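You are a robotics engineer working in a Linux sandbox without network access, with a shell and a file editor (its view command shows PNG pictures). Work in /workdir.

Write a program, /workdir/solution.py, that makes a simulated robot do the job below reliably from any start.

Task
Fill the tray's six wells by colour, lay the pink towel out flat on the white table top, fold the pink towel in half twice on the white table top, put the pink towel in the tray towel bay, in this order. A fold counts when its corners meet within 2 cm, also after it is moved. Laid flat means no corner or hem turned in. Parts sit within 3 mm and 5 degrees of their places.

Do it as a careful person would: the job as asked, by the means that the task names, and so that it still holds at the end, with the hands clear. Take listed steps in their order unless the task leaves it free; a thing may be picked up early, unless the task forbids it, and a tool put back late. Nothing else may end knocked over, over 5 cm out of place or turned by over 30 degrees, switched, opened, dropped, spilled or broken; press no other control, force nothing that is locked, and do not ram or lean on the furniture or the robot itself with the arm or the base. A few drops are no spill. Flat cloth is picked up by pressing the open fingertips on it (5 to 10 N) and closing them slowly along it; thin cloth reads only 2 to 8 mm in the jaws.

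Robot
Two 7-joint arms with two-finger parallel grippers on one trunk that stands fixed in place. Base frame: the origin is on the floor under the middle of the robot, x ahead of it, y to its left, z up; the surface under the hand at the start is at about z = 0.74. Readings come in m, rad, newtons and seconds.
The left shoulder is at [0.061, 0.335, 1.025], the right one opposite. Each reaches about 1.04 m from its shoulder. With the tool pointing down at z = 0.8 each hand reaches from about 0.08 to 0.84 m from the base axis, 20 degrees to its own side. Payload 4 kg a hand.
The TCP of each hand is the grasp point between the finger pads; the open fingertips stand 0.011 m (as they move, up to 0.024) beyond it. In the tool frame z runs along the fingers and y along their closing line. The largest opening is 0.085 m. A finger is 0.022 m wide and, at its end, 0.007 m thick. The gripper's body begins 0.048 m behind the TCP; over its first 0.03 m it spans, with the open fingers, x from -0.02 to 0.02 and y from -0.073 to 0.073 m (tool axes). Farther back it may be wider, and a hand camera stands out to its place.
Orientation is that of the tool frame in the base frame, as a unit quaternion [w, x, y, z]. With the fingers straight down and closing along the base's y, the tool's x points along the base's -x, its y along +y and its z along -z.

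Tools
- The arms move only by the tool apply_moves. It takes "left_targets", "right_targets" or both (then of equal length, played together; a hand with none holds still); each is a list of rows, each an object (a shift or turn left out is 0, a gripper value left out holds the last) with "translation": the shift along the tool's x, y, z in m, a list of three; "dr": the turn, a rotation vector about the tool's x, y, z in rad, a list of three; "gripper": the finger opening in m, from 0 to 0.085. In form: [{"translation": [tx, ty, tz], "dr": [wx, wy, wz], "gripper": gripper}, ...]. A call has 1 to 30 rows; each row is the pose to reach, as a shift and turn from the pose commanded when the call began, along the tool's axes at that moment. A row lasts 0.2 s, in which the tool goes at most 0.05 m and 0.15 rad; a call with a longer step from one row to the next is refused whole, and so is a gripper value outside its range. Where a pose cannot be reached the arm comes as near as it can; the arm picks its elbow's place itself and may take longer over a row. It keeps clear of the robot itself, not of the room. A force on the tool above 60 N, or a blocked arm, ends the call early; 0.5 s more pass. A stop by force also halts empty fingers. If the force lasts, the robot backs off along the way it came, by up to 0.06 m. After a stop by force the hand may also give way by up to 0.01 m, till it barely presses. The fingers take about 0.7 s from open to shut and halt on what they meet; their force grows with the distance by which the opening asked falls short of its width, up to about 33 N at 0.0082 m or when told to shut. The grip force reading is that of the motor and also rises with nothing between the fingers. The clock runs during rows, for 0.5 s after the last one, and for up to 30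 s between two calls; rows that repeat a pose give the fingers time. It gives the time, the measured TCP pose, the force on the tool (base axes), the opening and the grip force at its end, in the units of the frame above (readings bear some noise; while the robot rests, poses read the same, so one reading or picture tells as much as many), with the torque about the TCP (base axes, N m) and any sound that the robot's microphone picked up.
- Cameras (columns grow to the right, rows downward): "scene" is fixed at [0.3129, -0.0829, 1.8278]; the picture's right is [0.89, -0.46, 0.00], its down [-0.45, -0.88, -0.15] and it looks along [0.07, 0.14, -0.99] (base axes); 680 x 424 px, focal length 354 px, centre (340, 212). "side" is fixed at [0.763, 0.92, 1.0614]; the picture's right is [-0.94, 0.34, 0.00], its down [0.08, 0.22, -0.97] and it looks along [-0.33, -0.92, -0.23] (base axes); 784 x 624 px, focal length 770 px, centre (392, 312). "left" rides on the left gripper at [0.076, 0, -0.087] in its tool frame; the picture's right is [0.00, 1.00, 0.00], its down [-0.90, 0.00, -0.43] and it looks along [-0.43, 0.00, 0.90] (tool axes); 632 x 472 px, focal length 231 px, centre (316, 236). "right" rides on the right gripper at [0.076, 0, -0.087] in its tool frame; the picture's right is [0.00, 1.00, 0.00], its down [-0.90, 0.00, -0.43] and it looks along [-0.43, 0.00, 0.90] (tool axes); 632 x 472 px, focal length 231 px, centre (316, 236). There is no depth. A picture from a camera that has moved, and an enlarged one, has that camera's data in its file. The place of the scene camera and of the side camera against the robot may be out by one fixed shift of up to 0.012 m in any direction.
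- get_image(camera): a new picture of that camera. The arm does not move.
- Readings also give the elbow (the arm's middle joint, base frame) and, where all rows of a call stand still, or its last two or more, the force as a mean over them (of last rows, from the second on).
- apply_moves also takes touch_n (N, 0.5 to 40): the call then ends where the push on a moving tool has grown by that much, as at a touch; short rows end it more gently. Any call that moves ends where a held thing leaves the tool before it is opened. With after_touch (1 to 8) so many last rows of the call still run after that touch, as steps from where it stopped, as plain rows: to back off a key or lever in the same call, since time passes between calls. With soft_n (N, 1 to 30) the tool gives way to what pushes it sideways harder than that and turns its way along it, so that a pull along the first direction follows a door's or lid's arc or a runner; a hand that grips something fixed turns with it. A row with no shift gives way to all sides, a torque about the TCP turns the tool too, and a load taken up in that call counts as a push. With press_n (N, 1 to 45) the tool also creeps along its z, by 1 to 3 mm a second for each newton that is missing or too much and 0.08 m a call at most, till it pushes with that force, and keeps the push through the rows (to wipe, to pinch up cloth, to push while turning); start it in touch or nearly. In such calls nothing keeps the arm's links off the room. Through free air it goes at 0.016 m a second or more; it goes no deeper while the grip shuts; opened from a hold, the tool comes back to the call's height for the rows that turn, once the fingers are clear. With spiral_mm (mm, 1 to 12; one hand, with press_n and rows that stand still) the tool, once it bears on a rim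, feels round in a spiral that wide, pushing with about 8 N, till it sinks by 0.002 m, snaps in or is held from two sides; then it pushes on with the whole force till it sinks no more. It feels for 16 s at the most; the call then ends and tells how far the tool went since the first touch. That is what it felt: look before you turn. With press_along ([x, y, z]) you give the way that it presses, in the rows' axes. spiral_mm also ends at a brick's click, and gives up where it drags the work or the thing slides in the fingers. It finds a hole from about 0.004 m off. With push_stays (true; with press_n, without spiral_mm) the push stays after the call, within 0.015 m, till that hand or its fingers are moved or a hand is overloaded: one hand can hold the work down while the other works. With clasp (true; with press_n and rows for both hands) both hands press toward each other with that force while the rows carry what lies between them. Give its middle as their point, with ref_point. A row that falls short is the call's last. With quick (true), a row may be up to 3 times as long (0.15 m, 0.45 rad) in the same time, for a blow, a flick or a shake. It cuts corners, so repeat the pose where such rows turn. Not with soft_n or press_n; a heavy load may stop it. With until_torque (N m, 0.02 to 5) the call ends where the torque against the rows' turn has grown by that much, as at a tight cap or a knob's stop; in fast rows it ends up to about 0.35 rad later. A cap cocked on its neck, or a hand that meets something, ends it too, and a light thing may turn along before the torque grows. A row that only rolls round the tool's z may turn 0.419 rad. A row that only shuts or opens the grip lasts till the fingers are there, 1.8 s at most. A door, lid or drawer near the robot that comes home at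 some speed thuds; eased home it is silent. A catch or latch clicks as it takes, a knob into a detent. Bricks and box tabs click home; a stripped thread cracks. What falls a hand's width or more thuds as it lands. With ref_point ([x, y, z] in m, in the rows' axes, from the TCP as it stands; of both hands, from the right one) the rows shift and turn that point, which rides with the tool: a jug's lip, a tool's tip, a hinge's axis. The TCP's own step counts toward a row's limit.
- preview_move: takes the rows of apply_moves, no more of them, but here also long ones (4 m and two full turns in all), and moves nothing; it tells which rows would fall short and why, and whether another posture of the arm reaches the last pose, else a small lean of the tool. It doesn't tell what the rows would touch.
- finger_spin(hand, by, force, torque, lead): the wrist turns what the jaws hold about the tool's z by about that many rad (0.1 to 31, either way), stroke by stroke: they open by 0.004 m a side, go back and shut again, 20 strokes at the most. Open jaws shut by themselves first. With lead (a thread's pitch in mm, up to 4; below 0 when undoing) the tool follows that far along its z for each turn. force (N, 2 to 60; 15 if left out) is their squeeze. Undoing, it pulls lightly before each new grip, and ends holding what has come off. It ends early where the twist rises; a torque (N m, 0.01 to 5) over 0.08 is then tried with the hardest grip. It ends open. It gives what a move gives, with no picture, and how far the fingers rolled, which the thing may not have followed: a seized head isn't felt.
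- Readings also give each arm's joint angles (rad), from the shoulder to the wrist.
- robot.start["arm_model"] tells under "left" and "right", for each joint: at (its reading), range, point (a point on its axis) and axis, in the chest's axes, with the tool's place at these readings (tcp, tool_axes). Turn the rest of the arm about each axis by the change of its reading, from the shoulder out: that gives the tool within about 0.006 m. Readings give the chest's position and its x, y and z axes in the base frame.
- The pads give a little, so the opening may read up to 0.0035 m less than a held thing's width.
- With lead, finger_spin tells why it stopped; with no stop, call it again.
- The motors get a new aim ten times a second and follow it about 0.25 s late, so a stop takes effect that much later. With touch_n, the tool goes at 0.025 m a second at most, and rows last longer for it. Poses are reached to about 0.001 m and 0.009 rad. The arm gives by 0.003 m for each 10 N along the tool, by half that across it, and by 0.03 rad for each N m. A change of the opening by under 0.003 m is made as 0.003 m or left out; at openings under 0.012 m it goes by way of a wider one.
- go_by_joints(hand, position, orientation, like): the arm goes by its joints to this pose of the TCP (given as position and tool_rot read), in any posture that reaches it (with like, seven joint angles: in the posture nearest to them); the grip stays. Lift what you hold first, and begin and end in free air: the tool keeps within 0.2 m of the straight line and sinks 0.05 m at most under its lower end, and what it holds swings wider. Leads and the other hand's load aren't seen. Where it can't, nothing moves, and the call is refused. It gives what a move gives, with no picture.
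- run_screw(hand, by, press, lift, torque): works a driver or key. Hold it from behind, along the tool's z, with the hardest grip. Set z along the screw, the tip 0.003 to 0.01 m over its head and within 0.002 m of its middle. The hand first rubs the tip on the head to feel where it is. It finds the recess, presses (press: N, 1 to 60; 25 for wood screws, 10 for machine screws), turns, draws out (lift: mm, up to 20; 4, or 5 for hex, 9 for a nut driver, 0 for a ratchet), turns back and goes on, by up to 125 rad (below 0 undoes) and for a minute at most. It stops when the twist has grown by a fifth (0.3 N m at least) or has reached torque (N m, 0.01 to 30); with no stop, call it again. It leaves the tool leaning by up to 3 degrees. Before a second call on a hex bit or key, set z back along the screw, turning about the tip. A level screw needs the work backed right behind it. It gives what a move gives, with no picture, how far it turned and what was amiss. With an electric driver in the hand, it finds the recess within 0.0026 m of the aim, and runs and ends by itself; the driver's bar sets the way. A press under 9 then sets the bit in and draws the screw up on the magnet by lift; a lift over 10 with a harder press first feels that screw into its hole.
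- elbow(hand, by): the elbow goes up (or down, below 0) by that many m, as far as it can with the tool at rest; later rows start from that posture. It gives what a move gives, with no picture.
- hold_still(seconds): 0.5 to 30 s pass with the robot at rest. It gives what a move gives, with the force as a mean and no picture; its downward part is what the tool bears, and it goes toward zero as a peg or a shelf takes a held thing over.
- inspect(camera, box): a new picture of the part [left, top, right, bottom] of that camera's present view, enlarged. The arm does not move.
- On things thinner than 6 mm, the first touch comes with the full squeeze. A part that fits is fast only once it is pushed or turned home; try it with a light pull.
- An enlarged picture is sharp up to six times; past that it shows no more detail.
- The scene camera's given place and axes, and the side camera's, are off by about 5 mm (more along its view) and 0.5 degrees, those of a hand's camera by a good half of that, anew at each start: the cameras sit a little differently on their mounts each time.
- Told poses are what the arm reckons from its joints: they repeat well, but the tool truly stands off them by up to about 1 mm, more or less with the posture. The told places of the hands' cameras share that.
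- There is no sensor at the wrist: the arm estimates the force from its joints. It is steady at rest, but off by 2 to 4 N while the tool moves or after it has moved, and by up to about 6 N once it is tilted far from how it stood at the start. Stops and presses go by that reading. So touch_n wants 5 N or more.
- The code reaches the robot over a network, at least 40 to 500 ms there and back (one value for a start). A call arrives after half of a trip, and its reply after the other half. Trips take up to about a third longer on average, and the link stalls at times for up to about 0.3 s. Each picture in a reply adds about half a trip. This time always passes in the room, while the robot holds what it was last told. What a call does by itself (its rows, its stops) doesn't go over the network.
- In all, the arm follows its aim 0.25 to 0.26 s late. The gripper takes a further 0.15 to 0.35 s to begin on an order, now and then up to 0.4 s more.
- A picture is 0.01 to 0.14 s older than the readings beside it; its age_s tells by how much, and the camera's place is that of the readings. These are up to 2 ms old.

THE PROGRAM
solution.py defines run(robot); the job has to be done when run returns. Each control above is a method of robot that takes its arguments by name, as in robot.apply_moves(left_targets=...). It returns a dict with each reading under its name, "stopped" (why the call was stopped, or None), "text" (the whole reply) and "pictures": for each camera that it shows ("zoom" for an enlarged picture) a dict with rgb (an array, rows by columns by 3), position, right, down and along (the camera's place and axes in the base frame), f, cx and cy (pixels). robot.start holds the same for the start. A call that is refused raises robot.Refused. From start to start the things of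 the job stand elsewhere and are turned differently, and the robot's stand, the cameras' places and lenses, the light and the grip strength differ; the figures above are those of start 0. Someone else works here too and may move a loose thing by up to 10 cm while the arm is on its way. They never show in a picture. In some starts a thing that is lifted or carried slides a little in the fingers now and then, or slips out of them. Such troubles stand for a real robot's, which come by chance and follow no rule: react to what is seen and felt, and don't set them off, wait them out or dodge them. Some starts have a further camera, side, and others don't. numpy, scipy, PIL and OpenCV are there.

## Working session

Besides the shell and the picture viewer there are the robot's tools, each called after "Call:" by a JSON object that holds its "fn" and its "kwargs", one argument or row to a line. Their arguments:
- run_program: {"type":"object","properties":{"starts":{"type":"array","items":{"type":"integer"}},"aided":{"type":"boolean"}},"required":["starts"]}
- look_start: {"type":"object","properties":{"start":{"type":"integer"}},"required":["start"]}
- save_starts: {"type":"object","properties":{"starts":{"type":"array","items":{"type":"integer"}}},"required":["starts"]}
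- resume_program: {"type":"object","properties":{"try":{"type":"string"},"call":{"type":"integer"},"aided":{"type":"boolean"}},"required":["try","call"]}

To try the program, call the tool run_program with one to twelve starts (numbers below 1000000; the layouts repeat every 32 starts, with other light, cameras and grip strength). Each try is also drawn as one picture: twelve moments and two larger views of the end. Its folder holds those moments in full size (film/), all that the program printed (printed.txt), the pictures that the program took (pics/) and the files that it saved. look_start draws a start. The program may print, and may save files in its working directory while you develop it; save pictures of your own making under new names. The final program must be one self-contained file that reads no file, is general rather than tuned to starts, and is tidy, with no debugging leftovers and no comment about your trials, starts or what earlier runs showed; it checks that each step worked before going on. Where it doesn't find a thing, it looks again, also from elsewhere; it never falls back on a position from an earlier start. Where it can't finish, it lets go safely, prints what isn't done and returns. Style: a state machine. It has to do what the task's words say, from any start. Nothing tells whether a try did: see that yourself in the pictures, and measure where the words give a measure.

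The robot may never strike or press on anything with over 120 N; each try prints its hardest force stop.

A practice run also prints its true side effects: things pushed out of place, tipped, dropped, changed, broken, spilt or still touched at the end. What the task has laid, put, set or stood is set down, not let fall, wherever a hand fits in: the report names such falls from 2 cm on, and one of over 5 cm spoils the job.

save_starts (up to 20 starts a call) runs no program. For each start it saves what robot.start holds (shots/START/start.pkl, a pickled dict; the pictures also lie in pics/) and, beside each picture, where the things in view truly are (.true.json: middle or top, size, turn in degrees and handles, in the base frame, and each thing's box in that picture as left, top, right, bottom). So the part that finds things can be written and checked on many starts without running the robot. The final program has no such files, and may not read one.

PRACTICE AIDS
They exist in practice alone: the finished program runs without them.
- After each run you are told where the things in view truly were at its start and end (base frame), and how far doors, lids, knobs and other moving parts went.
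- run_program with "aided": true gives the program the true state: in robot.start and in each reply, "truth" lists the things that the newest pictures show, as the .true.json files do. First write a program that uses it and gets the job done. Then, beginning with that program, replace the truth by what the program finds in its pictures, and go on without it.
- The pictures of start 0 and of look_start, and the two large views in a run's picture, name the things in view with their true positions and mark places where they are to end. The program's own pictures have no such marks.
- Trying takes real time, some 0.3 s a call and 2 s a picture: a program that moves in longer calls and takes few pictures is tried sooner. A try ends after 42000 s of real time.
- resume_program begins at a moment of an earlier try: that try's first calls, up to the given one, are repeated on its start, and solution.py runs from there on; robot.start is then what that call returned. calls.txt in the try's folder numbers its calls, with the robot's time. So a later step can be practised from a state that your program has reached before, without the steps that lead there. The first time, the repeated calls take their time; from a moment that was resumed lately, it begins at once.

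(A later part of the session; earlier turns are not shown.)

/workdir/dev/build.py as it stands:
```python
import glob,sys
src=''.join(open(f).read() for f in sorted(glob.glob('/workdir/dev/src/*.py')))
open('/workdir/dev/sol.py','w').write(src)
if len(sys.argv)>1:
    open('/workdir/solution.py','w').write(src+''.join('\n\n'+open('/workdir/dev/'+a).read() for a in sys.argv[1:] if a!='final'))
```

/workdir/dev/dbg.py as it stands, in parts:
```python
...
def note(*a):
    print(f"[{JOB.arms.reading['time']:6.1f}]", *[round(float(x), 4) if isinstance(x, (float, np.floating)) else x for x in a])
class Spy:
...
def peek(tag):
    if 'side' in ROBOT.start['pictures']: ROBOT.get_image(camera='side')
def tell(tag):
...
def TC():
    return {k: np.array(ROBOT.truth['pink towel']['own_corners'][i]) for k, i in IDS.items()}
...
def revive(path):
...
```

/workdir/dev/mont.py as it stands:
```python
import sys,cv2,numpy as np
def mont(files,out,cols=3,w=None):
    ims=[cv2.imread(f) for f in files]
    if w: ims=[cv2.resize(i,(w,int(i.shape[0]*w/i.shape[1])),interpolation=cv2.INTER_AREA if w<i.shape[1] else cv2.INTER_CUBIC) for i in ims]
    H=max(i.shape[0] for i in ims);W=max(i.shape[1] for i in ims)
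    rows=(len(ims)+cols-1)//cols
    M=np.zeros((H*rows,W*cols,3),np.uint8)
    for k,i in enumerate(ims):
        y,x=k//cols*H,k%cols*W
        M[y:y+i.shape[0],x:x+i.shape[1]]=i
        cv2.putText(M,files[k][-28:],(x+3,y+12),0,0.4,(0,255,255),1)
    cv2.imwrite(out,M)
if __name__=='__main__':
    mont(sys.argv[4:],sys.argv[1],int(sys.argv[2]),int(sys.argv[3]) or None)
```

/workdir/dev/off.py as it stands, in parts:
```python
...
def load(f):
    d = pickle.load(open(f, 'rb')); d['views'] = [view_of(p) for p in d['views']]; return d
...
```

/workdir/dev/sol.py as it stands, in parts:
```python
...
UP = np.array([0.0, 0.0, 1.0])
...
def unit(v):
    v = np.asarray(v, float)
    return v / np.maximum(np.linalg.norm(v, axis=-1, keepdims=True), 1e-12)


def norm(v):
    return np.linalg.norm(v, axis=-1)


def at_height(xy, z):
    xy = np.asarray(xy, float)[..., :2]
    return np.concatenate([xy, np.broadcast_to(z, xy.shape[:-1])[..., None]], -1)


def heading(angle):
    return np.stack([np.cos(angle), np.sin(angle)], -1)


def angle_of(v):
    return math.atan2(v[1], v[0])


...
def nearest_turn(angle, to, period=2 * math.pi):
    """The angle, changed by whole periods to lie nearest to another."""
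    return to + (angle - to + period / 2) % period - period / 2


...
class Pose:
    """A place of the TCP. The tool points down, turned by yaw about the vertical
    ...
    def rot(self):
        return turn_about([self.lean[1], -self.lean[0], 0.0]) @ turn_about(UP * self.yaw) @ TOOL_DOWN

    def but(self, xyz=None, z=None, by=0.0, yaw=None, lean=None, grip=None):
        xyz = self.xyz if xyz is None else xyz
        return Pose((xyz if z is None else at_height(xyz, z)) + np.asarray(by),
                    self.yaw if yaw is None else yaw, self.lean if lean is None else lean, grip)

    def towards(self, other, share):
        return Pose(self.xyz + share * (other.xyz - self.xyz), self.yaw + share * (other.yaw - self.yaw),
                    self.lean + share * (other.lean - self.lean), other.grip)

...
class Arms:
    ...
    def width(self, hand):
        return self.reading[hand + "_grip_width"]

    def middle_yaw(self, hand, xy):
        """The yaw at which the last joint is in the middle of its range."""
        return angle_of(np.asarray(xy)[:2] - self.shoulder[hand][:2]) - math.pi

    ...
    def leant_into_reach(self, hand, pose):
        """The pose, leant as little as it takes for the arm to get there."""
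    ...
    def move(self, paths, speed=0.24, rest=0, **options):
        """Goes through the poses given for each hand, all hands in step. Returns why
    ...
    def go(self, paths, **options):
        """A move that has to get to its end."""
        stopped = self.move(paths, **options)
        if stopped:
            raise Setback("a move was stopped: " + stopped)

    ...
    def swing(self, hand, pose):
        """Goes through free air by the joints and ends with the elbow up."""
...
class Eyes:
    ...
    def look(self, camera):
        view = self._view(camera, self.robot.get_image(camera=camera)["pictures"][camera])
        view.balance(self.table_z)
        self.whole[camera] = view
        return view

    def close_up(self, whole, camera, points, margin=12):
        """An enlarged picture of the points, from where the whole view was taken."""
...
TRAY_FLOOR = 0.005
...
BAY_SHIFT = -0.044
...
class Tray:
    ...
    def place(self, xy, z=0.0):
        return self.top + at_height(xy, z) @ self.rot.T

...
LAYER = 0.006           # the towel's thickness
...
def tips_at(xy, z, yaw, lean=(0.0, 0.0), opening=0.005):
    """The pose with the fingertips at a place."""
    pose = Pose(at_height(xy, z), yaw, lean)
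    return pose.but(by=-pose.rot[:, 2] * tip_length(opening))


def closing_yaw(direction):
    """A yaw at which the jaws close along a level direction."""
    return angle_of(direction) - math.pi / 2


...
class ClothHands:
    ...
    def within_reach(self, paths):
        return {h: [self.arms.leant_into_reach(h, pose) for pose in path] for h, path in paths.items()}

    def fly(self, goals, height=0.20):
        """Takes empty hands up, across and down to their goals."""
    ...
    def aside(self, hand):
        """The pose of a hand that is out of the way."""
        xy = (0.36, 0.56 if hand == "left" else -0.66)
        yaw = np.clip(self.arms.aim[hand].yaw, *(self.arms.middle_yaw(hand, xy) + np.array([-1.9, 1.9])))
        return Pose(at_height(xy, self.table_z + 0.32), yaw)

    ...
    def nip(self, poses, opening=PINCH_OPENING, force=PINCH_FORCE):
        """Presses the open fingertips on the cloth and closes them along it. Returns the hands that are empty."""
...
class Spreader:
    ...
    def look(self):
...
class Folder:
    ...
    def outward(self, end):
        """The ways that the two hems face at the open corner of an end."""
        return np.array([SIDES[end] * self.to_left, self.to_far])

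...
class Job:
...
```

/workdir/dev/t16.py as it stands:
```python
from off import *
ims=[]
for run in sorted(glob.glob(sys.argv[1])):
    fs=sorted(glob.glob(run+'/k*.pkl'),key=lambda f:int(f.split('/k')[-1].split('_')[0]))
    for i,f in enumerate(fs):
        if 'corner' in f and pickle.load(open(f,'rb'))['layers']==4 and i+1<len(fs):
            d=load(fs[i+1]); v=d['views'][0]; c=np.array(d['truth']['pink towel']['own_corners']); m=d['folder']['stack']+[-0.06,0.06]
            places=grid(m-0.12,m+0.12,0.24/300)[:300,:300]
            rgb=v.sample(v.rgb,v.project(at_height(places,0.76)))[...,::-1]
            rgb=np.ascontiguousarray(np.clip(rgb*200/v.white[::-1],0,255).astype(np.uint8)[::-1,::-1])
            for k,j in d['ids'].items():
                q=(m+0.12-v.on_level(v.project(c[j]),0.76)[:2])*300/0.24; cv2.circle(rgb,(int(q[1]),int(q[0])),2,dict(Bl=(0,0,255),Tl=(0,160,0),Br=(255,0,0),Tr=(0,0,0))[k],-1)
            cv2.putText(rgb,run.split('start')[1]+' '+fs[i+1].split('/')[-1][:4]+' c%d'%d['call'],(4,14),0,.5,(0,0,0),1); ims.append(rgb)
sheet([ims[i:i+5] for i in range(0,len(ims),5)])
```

View /workdir/dev/m1.png

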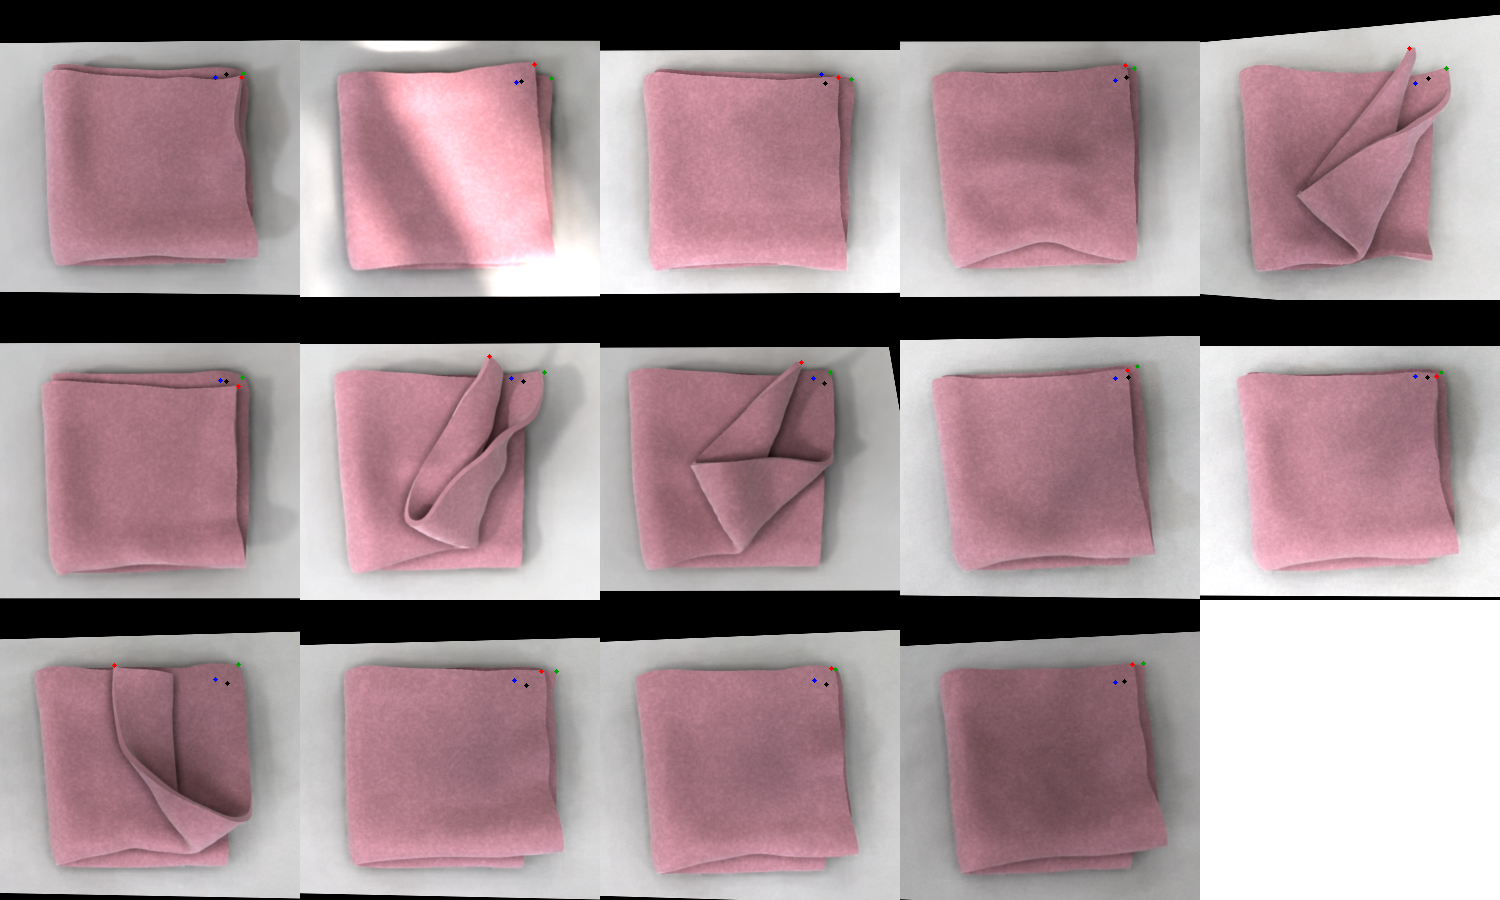

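```bash
cd /workdir/dev
grep -n "KEEP.*relief" ../runs/053_start5/log.txt | sed -n '6,8p'; grep -n -m1 -A3 "packet corners" ../runs/053_start5/log.txt | head -1;  grep -n -m1 -B1 "packet?" ../runs/053_start5/log.txt | cut -c1-60; grep -n -m1 -B1 "packet?" ../runs/051_start18/log.txt | cut -c1-60; cat > e43.py <<'EOF'
def begin(robot):
    global JOB, ROBOT
    import glob
    ROBOT = Spy(robot)
    JOB = Job(ROBOT)
    ROBOT.get_image(camera='scene')
    c = np.array(ROBOT.truth['pink towel']['own_corners'])
    for f in CANDS:
        d = pickle.load(open(glob.glob('/workdir/runs/' + f + '_*')[0], 'rb'))
        if np.abs(np.array(d['truth']['pink towel']['own_corners']) - c).max() < 0.004:
            revive(glob.glob('/workdir/runs/' + f + '_*')[0]); note('revived', f); break
    JOB.cloth.fly({'left': JOB.cloth.aside('left')})
    JOB.arms.swing('right', Pose([0.5, -0.3, 1.0], -math.pi))
def rep(tag):
    ROBOT.get_image(camera='scene'); f = JOB.folder
    c = TC(); P = np.array([f.outward('right') @ c[k][:2] for k in ('Br', 'Tr', 'Bl', 'Tl')]) * 1000
    g = norm(P[:, None] - P).max(); Q = P - P[:2].mean(0)
    note(tag.ljust(8), 'GAP %.0f' % g, 'dR', (Q[1] - Q[0]).round(), 'dL', (Q[3] - Q[2]).round(), 'mean', Q[2:].mean(0).round(), 'z', [round(c[k][2] * 1000 - 740) for k in ('Br', 'Tr', 'Tl', 'Bl')], 'at', P.mean(0).round())
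    return c
EOF
cat > e44.py <<'EOF'
CANDS = ['053_start5/k16', '051_start18/k04']
def run(robot):
    begin(robot)
    f, cloth, arms = JOB.folder, JOB.cloth, JOB.arms
    for opening, inset, side, force in VARIANTS:
        c = rep('before')
        mid = np.mean([v[:2] for v in c.values()], 0)
        start = mid + inset * f.to_left - side * f.to_far
        yaw = nearest_turn(closing_yaw(f.to_left), -math.pi, math.pi)
        cloth.nip({'right': arms.leant_into_reach('right', tips_at(start, 0.74 + 4 * LAYER, yaw, opening=opening))}, opening, force)
        at = arms.aim['right']
        note('VARIANT', opening, inset, side, force, 'w', arms.width('right'), 'z', at.xyz[2] - 0.74 - 0.024)
        rep('pinched')
        arms.move({'right': at.but(by=at_height(0.02 * f.to_left, 0.06))}, speed=0.1, rest=2)
        rep('up'); peek('up')
        arms.move({'right': at.but(by=UP * 0.002)}, speed=0.1)
        arms.move({'right': arms.aim['right'].but(grip=opening)}, press_n=5)
        arms.go({'right': arms.aim['right'].but(by=UP * 0.06)})
    rep('end')
VARIANTS = [(0.07, 0.047, 0.05, 9), (0.06, 0.04, 0.05, 9.5), (0.085, 0.052, 0.05, 9), (0.05, 0.028, 0.05, 9), (0.07, 0.03, 0.05, 9)]
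EOF
python3 build.py dbg.py e43.py e44.py
```

```text
143:   KEEP 16 relief call 307 0.27
148:   KEEP 17 relief call 319 0.27
154:   KEEP 18 relief call 344 0.31
139:[ 424.6] packet corners [[-6.1341  0.0749]
143-   KEEP 16 relief call 307 0.27
144:[ 435.0] packet? [167.5756 153.8086 159.0823 156.605 ] 7
23-   KEEP 4 relief call 43 0.28
24:[ 427.3] packet? [167.5291 158.2221 163.2134 154.4818] 15
```

Call:
{"fn": "resume_program", "kwargs": {
  "try": "053_start5",
  "call": 307,
  "aided": true
}}

```text
start 5: the program ran to its end; ended at 525 s after 64 calls; force stops 0; side effects: none; picture: runs/054_start5/film.png
truly, at the start (base frame, m): green mask cup middle [0.543, 0.45, 0.763], turned 83.0 degrees; orange scrub pot middle [0.578, 0.367, 0.765], turned -115.0 degrees; blue toner flask middle [0.578, 0.236, 0.783], turned 80.0 degrees; black charcoal tub middle [0.567, 0.003, 0.766], turned 43.0 degrees; red balm stick middle [0.704, 0.155, 0.771], turned -126.0 degrees; purple face roller middle [0.61, 0.452, 0.796], turned -130.0 degrees; pink towel middle [0.78, 0.25, 0.759], its own corners [[0.798, 0.26, 0.743], [0.884, 0.192, 0.748], [0.644, 0.157, 0.743], [0.786, 0.38, 0.743]], 38% lying open; white table top top [0.608, -0.206, 0.74], turned 90.0 degrees; tray towel bay top [0.39, 0.275, 0.745], turned 90.0 degrees; facial tray middle [0.39, 0.319, 0.752], turned -90.0 degrees; roller holder middle [0.648, 0.444, 0.753], turned -90.0 degrees
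truly, at the end (base frame, m): green mask cup middle [0.464, 0.424, 0.768], turned 82.0 degrees; orange scrub pot middle [0.402, 0.443, 0.77], turned -116.0 degrees; blue toner flask middle [0.36, 0.401, 0.788], turned 65.0 degrees; black charcoal tub middle [0.305, 0.416, 0.771], turned 103.0 degrees; red balm stick middle [0.342, 0.449, 0.776], turned -19.0 degrees; purple face roller middle [0.412, 0.394, 0.801], turned -165.0 degrees; pink towel middle [0.552, -0.121, 0.759], its own corners [[0.631, -0.186, 0.743], [0.627, -0.179, 0.762], [0.617, -0.145, 0.751], [0.608, -0.147, 0.742]], 22% lying open; white table top top [0.608, -0.206, 0.74], turned 90.0 degrees; tray towel bay top [0.39, 0.275, 0.745], turned 90.0 degrees; facial tray middle [0.39, 0.319, 0.752], turned -90.0 degrees; roller holder middle [0.648, 0.444, 0.753], turned -90.0 degrees
```

```bash
cd /workdir/runs; d=$(ls -d [0-9]*_start* | sort | tail -1); cut -c1-200 $d/log.txt | grep -v 'KEEP\|pinched {' | head -50
```

```text
[ 435.8] revived 053_start5/k16
[ 443.6] before   GAP 16 dR [10.  0.] dL [10.  6.] mean [5. 3.] z [3, 7, 15, 22] at [177. 611.]
[ 453.7] VARIANT 0.07 0.047 0.05 9 w 0.0147 z 0.0132
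[ 453.7] pinched  GAP 13 dR [ 8. -3.] dL [8. 7.] mean [ 5. -2.] z [3, 8, 17, 21] at [160. 610.]
[ 455.7] up       GAP 20 dR [ 8. -1.] dL [1. 8.] mean [14.  3.] z [34, 34, 42, 60] at [130. 608.]
[ 459.7] before   GAP 23 dR [19.  1.] dL [8. 4.] mean [8. 5.] z [3, 3, 12, 19] at [182. 609.]
[ 469.5] VARIANT 0.06 0.04 0.05 9.5 w 0.0176 z 0.0134
[ 469.5] pinched  GAP 28 dR [21. -5.] dL [7. 6.] mean [14. -1.] z [2, 3, 11, 23] at [172. 607.]
[ 471.6] up       GAP 29 dR [17.  0.] dL [3. 7.] mean [19.  2.] z [48, 40, 53, 72] at [146. 606.]
[ 475.4] before   GAP 61 dR [57.  8.] dL [10.  3.] mean [24. 13.] z [3, 3, 7, 15] at [177. 610.]
[ 485.5] VARIANT 0.085 0.052 0.05 9 w 0.023 z 0.0113
[ 485.5] pinched  GAP 52 dR [44.  9.] dL [9. 5.] mean [21. 12.] z [6, 3, 8, 14] at [160. 607.]
[ 487.6] up       GAP 42 dR [23. 15.] dL [-9. 10.] mean [24. 11.] z [58, 26, 32, 56] at [130. 607.]
[ 491.4] before   GAP 70 dR [43. -6.] dL [12.  1.] mean [42. 11.] z [3, 2, 12, 19] at [168. 610.]
[ 501.8] VARIANT 0.05 0.028 0.05 9 w 0.0173 z 0.0126
[ 501.8] pinched  GAP 55 dR [28. -7.] dL [10.  4.] mean [36.  7.] z [3, 2, 8, 20] at [166. 611.]
[ 503.8] up       GAP 39 dR [22.  1.] dL [-1. 10.] mean [26.  6.] z [49, 30, 39, 65] at [148. 610.]
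[ 507.5] before   GAP 63 dR [40. -7.] dL [13.  1.] mean [35. 16.] z [7, 2, 8, 17] at [174. 617.]
[ 518.1] VARIANT 0.07 0.03 0.05 9 w 0.0189 z 0.0121
[ 518.1] pinched  GAP 33 dR [ 7. -7.] dL [-0.  6.] mean [27. 11.] z [15, 2, 4, 24] at [162. 614.]
[ 520.1] up       GAP 33 dR [7. 4.] dL [-9. 11.] mean [25.  7.] z [66, 44, 49, 75] at [143. 615.]
[ 524.4] end      GAP 45 dR [ 2. -9.] dL [7. 4.] mean [36. 17.] z [11, 2, 3, 23] at [164. 621.]
```

```bash
cd /workdir/dev; echo 0 > counter; cat >> e43.py <<'EOF'
def variant(V):
    n = int(open('/workdir/dev/counter').read()); open('/workdir/dev/counter', 'w').write(str(n + 1))
    note('VARIANT', n, V[n % len(V)]); return V[n % len(V)]
def shot(tag, xy, half=0.15, cam='scene'):
    if cam not in ROBOT.start['pictures']: return
    v = JOB.eyes.close_up(JOB.eyes.look(cam), cam, at_height(np.asarray(xy) + half * np.array([[1, 1], [1, -1], [-1, 1], [-1, -1]]), 0.77), 0)
    im = v.raw[..., ::-1]; h, w = im.shape[:2]
    cv2.imwrite('s%03d_%s.png' % (ROBOT.n, tag), im[:, (w - h) // 2:(w + h) // 2])
def stow_x(inset, side, angle, opening, force, back=0.012, lean=0.0, press=5, hand='right'):
    f, cloth, arms, tray, tz = JOB.folder, JOB.cloth, JOB.arms, JOB.wells.tray, 0.74
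    c = rep('before'); mid = np.mean([v[:2] for v in c.values()], 0)
    start = mid + inset * f.to_left - side * f.to_far
    middle = mid + 0.078 * (f.to_left - f.to_far)
    close = heading(angle_of(f.to_left) + angle); body = unit(middle - start)
    turn = nearest_turn(angle_of(tray.rot[:2, 1]) - angle_of(f.to_left), 0)
    bay = tray.place([0.0, BAY_SHIFT])[:2]; trail = heading(angle_of(body) + turn)
    end = bay - norm(middle - start) * trail + 0.01 * trail
    k = (norm(middle - start) + 0.078 * np.abs(f.outward('right') @ body).sum()) / 0.15
    yaw = nearest_turn(closing_yaw(close), arms.middle_yaw(hand, (start + end) / 2), math.pi)
    cloth.nip({hand: arms.leant_into_reach(hand, tips_at(start, tz + 4 * LAYER, yaw, opening=opening))}, opening, force)
    note('w', arms.width(hand), 'k', k); rep('pinched')
    floor = tz + TRAY_FLOOR
    lift = [tips_at(start + d * k * body, tz + z * k, yaw) for d, z in ((0.03, 0.08), (0.07, 0.19))]
    lay = [tips_at(end + d * trail, floor + z, yaw + turn, -ln * trail) for d, z, ln in
           ((0.095 * k, 0.185 * k, 0), (0.095 * k, 0.125 * k, 0), (0.06 * k, 0.092 * k, 0), (0.012, 0.066, lean / 2), (-back, 0.052, lean), (0.0, 0.014, lean))]
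    arms.go(cloth.within_reach({hand: lift + [lift[-1].towards(lay[0], j / 4) for j in range(1, 5)]}), speed=0.18, rest=2)
    shot('hang', end + 0.09 * trail, 0.14, 'side')
    arms.go(cloth.within_reach({hand: lay[1:]}), speed=0.12); rep('down')
    arms.go({hand: arms.aim[hand].but(grip=opening)}, **(dict(press_n=press) if press else {}))
    arms.go(cloth.within_reach({hand: [arms.aim[hand].but(by=UP * 0.08)]}))
    rep('RESULT'); cloth.fly({hand: Pose([0.5, -0.25, 1.0], yaw)}); shot('end', bay, 0.11)
EOF
cat > e44.py <<'EOF'
CANDS = ['053_start5/k16', '051_start18/k04']
def run(robot):
    begin(robot)
    stow_x(*variant([(0.040, 0.05, 0, 0.06, 9, 0.02), (0.040, 0.025, 0, 0.06, 9, 0.02), (0.03, 0.03, 0.785, 0.06, 9, 0.02), (0.037, 0.037, 0.785, 0.07, 9, 0.02)]))
EOF
python3 build.py dbg.py e43.py e44.py; cat > last.sh <<'EOF'
# usage: last.sh N [pattern] [cols] : logs of the last N runs + montage of their s*.png
cd /workdir/runs; ds=$(ls -d [0-9]*_start* | sort | tail -$1); for d in $ds; do grep -E "${2:-VARIANT|RESULT| w |down|Trace|STOP|REACH}" $d/log.txt | cut -c10-150; tail -3 $d/printed.txt 2>/dev/null| grep -i "error\|Setback"; done
python3 ../dev/mont.py ../dev/m1.png ${3:-4} ${4:-330} $(for d in $ds; do ls $d/s*.png; done)
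EOF
```

```text
(no output)
```

Call:
{"fn": "resume_program", "kwargs": {
  "try": "053_start5",
  "call": 307,
  "aided": true
}}

```text
start 5: the program ran to its end; ended at 471 s after 19 calls; force stops 0; side effects: none; picture: runs/055_start5/film.png
truly, at the start (base frame, m): green mask cup middle [0.543, 0.45, 0.763], turned 83.0 degrees; orange scrub pot middle [0.578, 0.367, 0.765], turned -115.0 degrees; blue toner flask middle [0.578, 0.236, 0.783], turned 80.0 degrees; black charcoal tub middle [0.567, 0.003, 0.766], turned 43.0 degrees; red balm stick middle [0.704, 0.155, 0.771], turned -126.0 degrees; purple face roller middle [0.61, 0.452, 0.796], turned -130.0 degrees; pink towel middle [0.78, 0.25, 0.759], its own corners [[0.798, 0.26, 0.743], [0.884, 0.192, 0.748], [0.644, 0.157, 0.743], [0.786, 0.38, 0.743]], 38% lying open; white table top top [0.608, -0.206, 0.74], turned 90.0 degrees; tray towel bay top [0.39, 0.275, 0.745], turned 90.0 degrees; facial tray middle [0.39, 0.319, 0.752], turned -90.0 degrees; roller holder middle [0.648, 0.444, 0.753], turned -90.0 degrees
truly, at the end (base frame, m): green mask cup middle [0.464, 0.424, 0.768], turned 82.0 degrees; orange scrub pot middle [0.402, 0.443, 0.77], turned -116.0 degrees; blue toner flask middle [0.36, 0.401, 0.788], turned 65.0 degrees; black charcoal tub middle [0.305, 0.416, 0.771], turned 103.0 degrees; red balm stick middle [0.342, 0.449, 0.776], turned -19.0 degrees; purple face roller middle [0.412, 0.394, 0.801], turned -165.0 degrees; pink towel middle [0.394, 0.262, 0.761], its own corners [[0.475, 0.199, 0.757], [0.469, 0.206, 0.765], [0.459, 0.204, 0.748], [0.463, 0.2, 0.753]], 24% lying open; white table top top [0.608, -0.206, 0.74],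 turned 90.0 degrees; tray towel bay top [0.39, 0.275, 0.745], turned 90.0 degrees; facial tray middle [0.39, 0.319, 0.752], turned -90.0 degrees; roller holder middle [0.648, 0.444, 0.753], turned -90.0 degrees
```

Call:
{"fn": "resume_program", "kwargs": {
  "try": "053_start5",
  "call": 307,
  "aided": true
}}

```text
start 5: the program ran to its end; ended at 471 s after 19 calls; force stops 0; side effects: none; picture: runs/056_start5/film.png
truly, at the start (base frame, m): green mask cup middle [0.543, 0.45, 0.763], turned 83.0 degrees; orange scrub pot middle [0.578, 0.367, 0.765], turned -115.0 degrees; blue toner flask middle [0.578, 0.236, 0.783], turned 80.0 degrees; black charcoal tub middle [0.567, 0.003, 0.766], turned 43.0 degrees; red balm stick middle [0.704, 0.155, 0.771], turned -126.0 degrees; purple face roller middle [0.61, 0.452, 0.796], turned -130.0 degrees; pink towel middle [0.78, 0.25, 0.759], its own corners [[0.798, 0.26, 0.743], [0.884, 0.192, 0.748], [0.644, 0.157, 0.743], [0.786, 0.38, 0.743]], 38% lying open; white table top top [0.608, -0.206, 0.74], turned 90.0 degrees; tray towel bay top [0.39, 0.275, 0.745], turned 90.0 degrees; facial tray middle [0.39, 0.319, 0.752], turned -90.0 degrees; roller holder middle [0.648, 0.444, 0.753], turned -90.0 degrees
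truly, at the end (base frame, m): green mask cup middle [0.464, 0.424, 0.768], turned 82.0 degrees; orange scrub pot middle [0.402, 0.443, 0.77], turned -116.0 degrees; blue toner flask middle [0.36, 0.401, 0.788], turned 65.0 degrees; black charcoal tub middle [0.305, 0.416, 0.771], turned 103.0 degrees; red balm stick middle [0.342, 0.449, 0.776], turned -19.0 degrees; purple face roller middle [0.412, 0.394, 0.801], turned -165.0 degrees; pink towel middle [0.397, 0.29, 0.763], its own corners [[0.472, 0.222, 0.748], [0.468, 0.221, 0.754], [0.469, 0.259, 0.748], [0.474, 0.242, 0.748]], 24% lying open; white table top top [0.608, -0.206, 0.74], turned 90.0 degrees; tray towel bay top [0.39, 0.275, 0.745], turned 90.0 degrees; facial tray middle [0.39, 0.319, 0.752], turned -90.0 degrees; roller holder middle [0.648, 0.444, 0.753], turned -90.0 degrees
```

Call:
{"fn": "resume_program", "kwargs": {
  "try": "053_start5",
  "call": 307,
  "aided": true
}}

```text
start 5: the program ran to its end; ended at 473 s after 19 calls; force stops 0; side effects: none; picture: runs/057_start5/film.png
truly, at the start (base frame, m): green mask cup middle [0.543, 0.45, 0.763], turned 83.0 degrees; orange scrub pot middle [0.578, 0.367, 0.765], turned -115.0 degrees; blue toner flask middle [0.578, 0.236, 0.783], turned 80.0 degrees; black charcoal tub middle [0.567, 0.003, 0.766], turned 43.0 degrees; red balm stick middle [0.704, 0.155, 0.771], turned -126.0 degrees; purple face roller middle [0.61, 0.452, 0.796], turned -130.0 degrees; pink towel middle [0.78, 0.25, 0.759], its own corners [[0.798, 0.26, 0.743], [0.884, 0.192, 0.748], [0.644, 0.157, 0.743], [0.786, 0.38, 0.743]], 38% lying open; white table top top [0.608, -0.206, 0.74], turned 90.0 degrees; tray towel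 bay top [0.39, 0.275, 0.745], turned 90.0 degrees; facial tray middle [0.39, 0.319, 0.752], turned -90.0 degrees; roller holder middle [0.648, 0.444, 0.753], turned -90.0 degrees
truly, at the end (base frame, m): green mask cup middle [0.464, 0.424, 0.768], turned 82.0 degrees; orange scrub pot middle [0.402, 0.443, 0.77], turned -116.0 degrees; blue toner flask middle [0.36, 0.401, 0.788], turned 65.0 degrees; black charcoal tub middle [0.305, 0.416, 0.771], turned 103.0 degrees; red balm stick middle [0.342, 0.449, 0.776], turned -19.0 degrees; purple face roller middle [0.412, 0.394, 0.801], turned -165.0 degrees; pink towel middle [0.393, 0.283, 0.758], its own corners [[0.458, 0.193, 0.754], [0.454, 0.202, 0.76], [0.486, 0.29, 0.748], [0.454, 0.198, 0.748]], 29% lying open; white table top top [0.608, -0.206, 0.74], turned 90.0 degrees; tray towel bay top [0.39, 0.275, 0.745], turned 90.0 degrees; facial tray middle [0.39, 0.319, 0.752], turned -90.0 degrees; roller holder middle [0.648, 0.444, 0.753], turned -90.0 degrees
```

Call:
{"fn": "resume_program", "kwargs": {
  "try": "053_start5",
  "call": 307,
  "aided": true
}}

```text
start 5: the program ran to its end; ended at 472 s after 19 calls; force stops 0; side effects: none; picture: runs/058_start5/film.png
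truly, at the start (base frame, m): green mask cup middle [0.543, 0.45, 0.763], turned 83.0 degrees; orange scrub pot middle [0.578, 0.367, 0.765], turned -115.0 degrees; blue toner flask middle [0.578, 0.236, 0.783], turned 80.0 degrees; black charcoal tub middle [0.567, 0.003, 0.766], turned 43.0 degrees; red balm stick middle [0.704, 0.155, 0.771], turned -126.0 degrees; purple face roller middle [0.61, 0.452, 0.796], turned -130.0 degrees; pink towel middle [0.78, 0.25, 0.759], its own corners [[0.798, 0.26, 0.743], [0.884, 0.192, 0.748], [0.644, 0.157, 0.743], [0.786, 0.38, 0.743]], 38% lying open; white table top top [0.608, -0.206, 0.74], turned 90.0 degrees; tray towel bay top [0.39, 0.275, 0.745], turned 90.0 degrees; facial tray middle [0.39, 0.319, 0.752], turned -90.0 degrees; roller holder middle [0.648, 0.444, 0.753], turned -90.0 degrees
truly, at the end (base frame, m): green mask cup middle [0.464, 0.424, 0.768], turned 82.0 degrees; orange scrub pot middle [0.402, 0.443, 0.77], turned -116.0 degrees; blue toner flask middle [0.36, 0.401, 0.788], turned 65.0 degrees; black charcoal tub middle [0.305, 0.416, 0.771], turned 103.0 degrees; red balm stick middle [0.342, 0.449, 0.776], turned -19.0 degrees; purple face roller middle [0.412, 0.394, 0.801], turned -165.0 degrees; pink towel middle [0.387, 0.282, 0.76], its own corners [[0.443, 0.204, 0.748], [0.449, 0.209, 0.754], [0.431, 0.219, 0.748], [0.419, 0.223, 0.754]], 26% lying open; white table top top [0.608, -0.206, 0.74], turned 90.0 degrees; tray towel bay top [0.39, 0.275, 0.745], turned 90.0 degrees; facial tray middle [0.39, 0.319, 0.752], turned -90.0 degrees; roller holder middle [0.648, 0.444, 0.753], turned -90.0 degrees
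```

```bash
cd /workdir/dev; bash last.sh 4
```

```text
VARIANT 0 (0.04, 0.05, 0, 0.06, 9, 0.02)
w 0.0141 k 1.0418
down     GAP 16 dR [1. 5.] dL [10.  6.] mean [-5. 10.] z [8, 13, 21, 29] at [-212.  457.]
RESULT   GAP 17 dR [4. 4.] dL [7. 6.] mean [-1. 11.] z [8, 13, 17, 25] at [-202.  466.]
VARIANT 1 (0.04, 0.025, 0, 0.06, 9, 0.02)
w 0.0122 k 1.1604
down     GAP 21 dR [13.  1.] dL [13.  3.] mean [ 8. -6.] z [8, 9, 17, 23] at [-223.  462.]
RESULT   GAP 38 dR [17.  5.] dL [-1.  4.] mean [29. -1.] z [8, 8, 8, 14] at [-236.  471.]
VARIANT 2 (0.03, 0.03, 0.785, 0.06, 9, 0.02)
w 0.0109 k 1.1879
down     GAP 80 dR [ 63. -46.] dL [6. 5.] mean [ 33. -22.] z [8, 7, 9, 14] at [-239.  456.]
RESULT   GAP 101 dR [ 92. -32.] dL [9. 4.] mean [ 47. -14.] z [8, 8, 14, 20] at [-221.  463.]
VARIANT 3 (0.037, 0.037, 0.785, 0.07, 9, 0.02)
w 0.0125 k 1.1219
down     GAP 13 dR [  5. -12.] dL [5. 6.] mean [ 3. -2.] z [7, 11, 16, 19] at [-228.  443.]
RESULT   GAP 33 dR [ -4. -12.] dL [ 5. -6.] mean [14. 21.] z [8, 14, 8, 14] at [-214.  435.]
```

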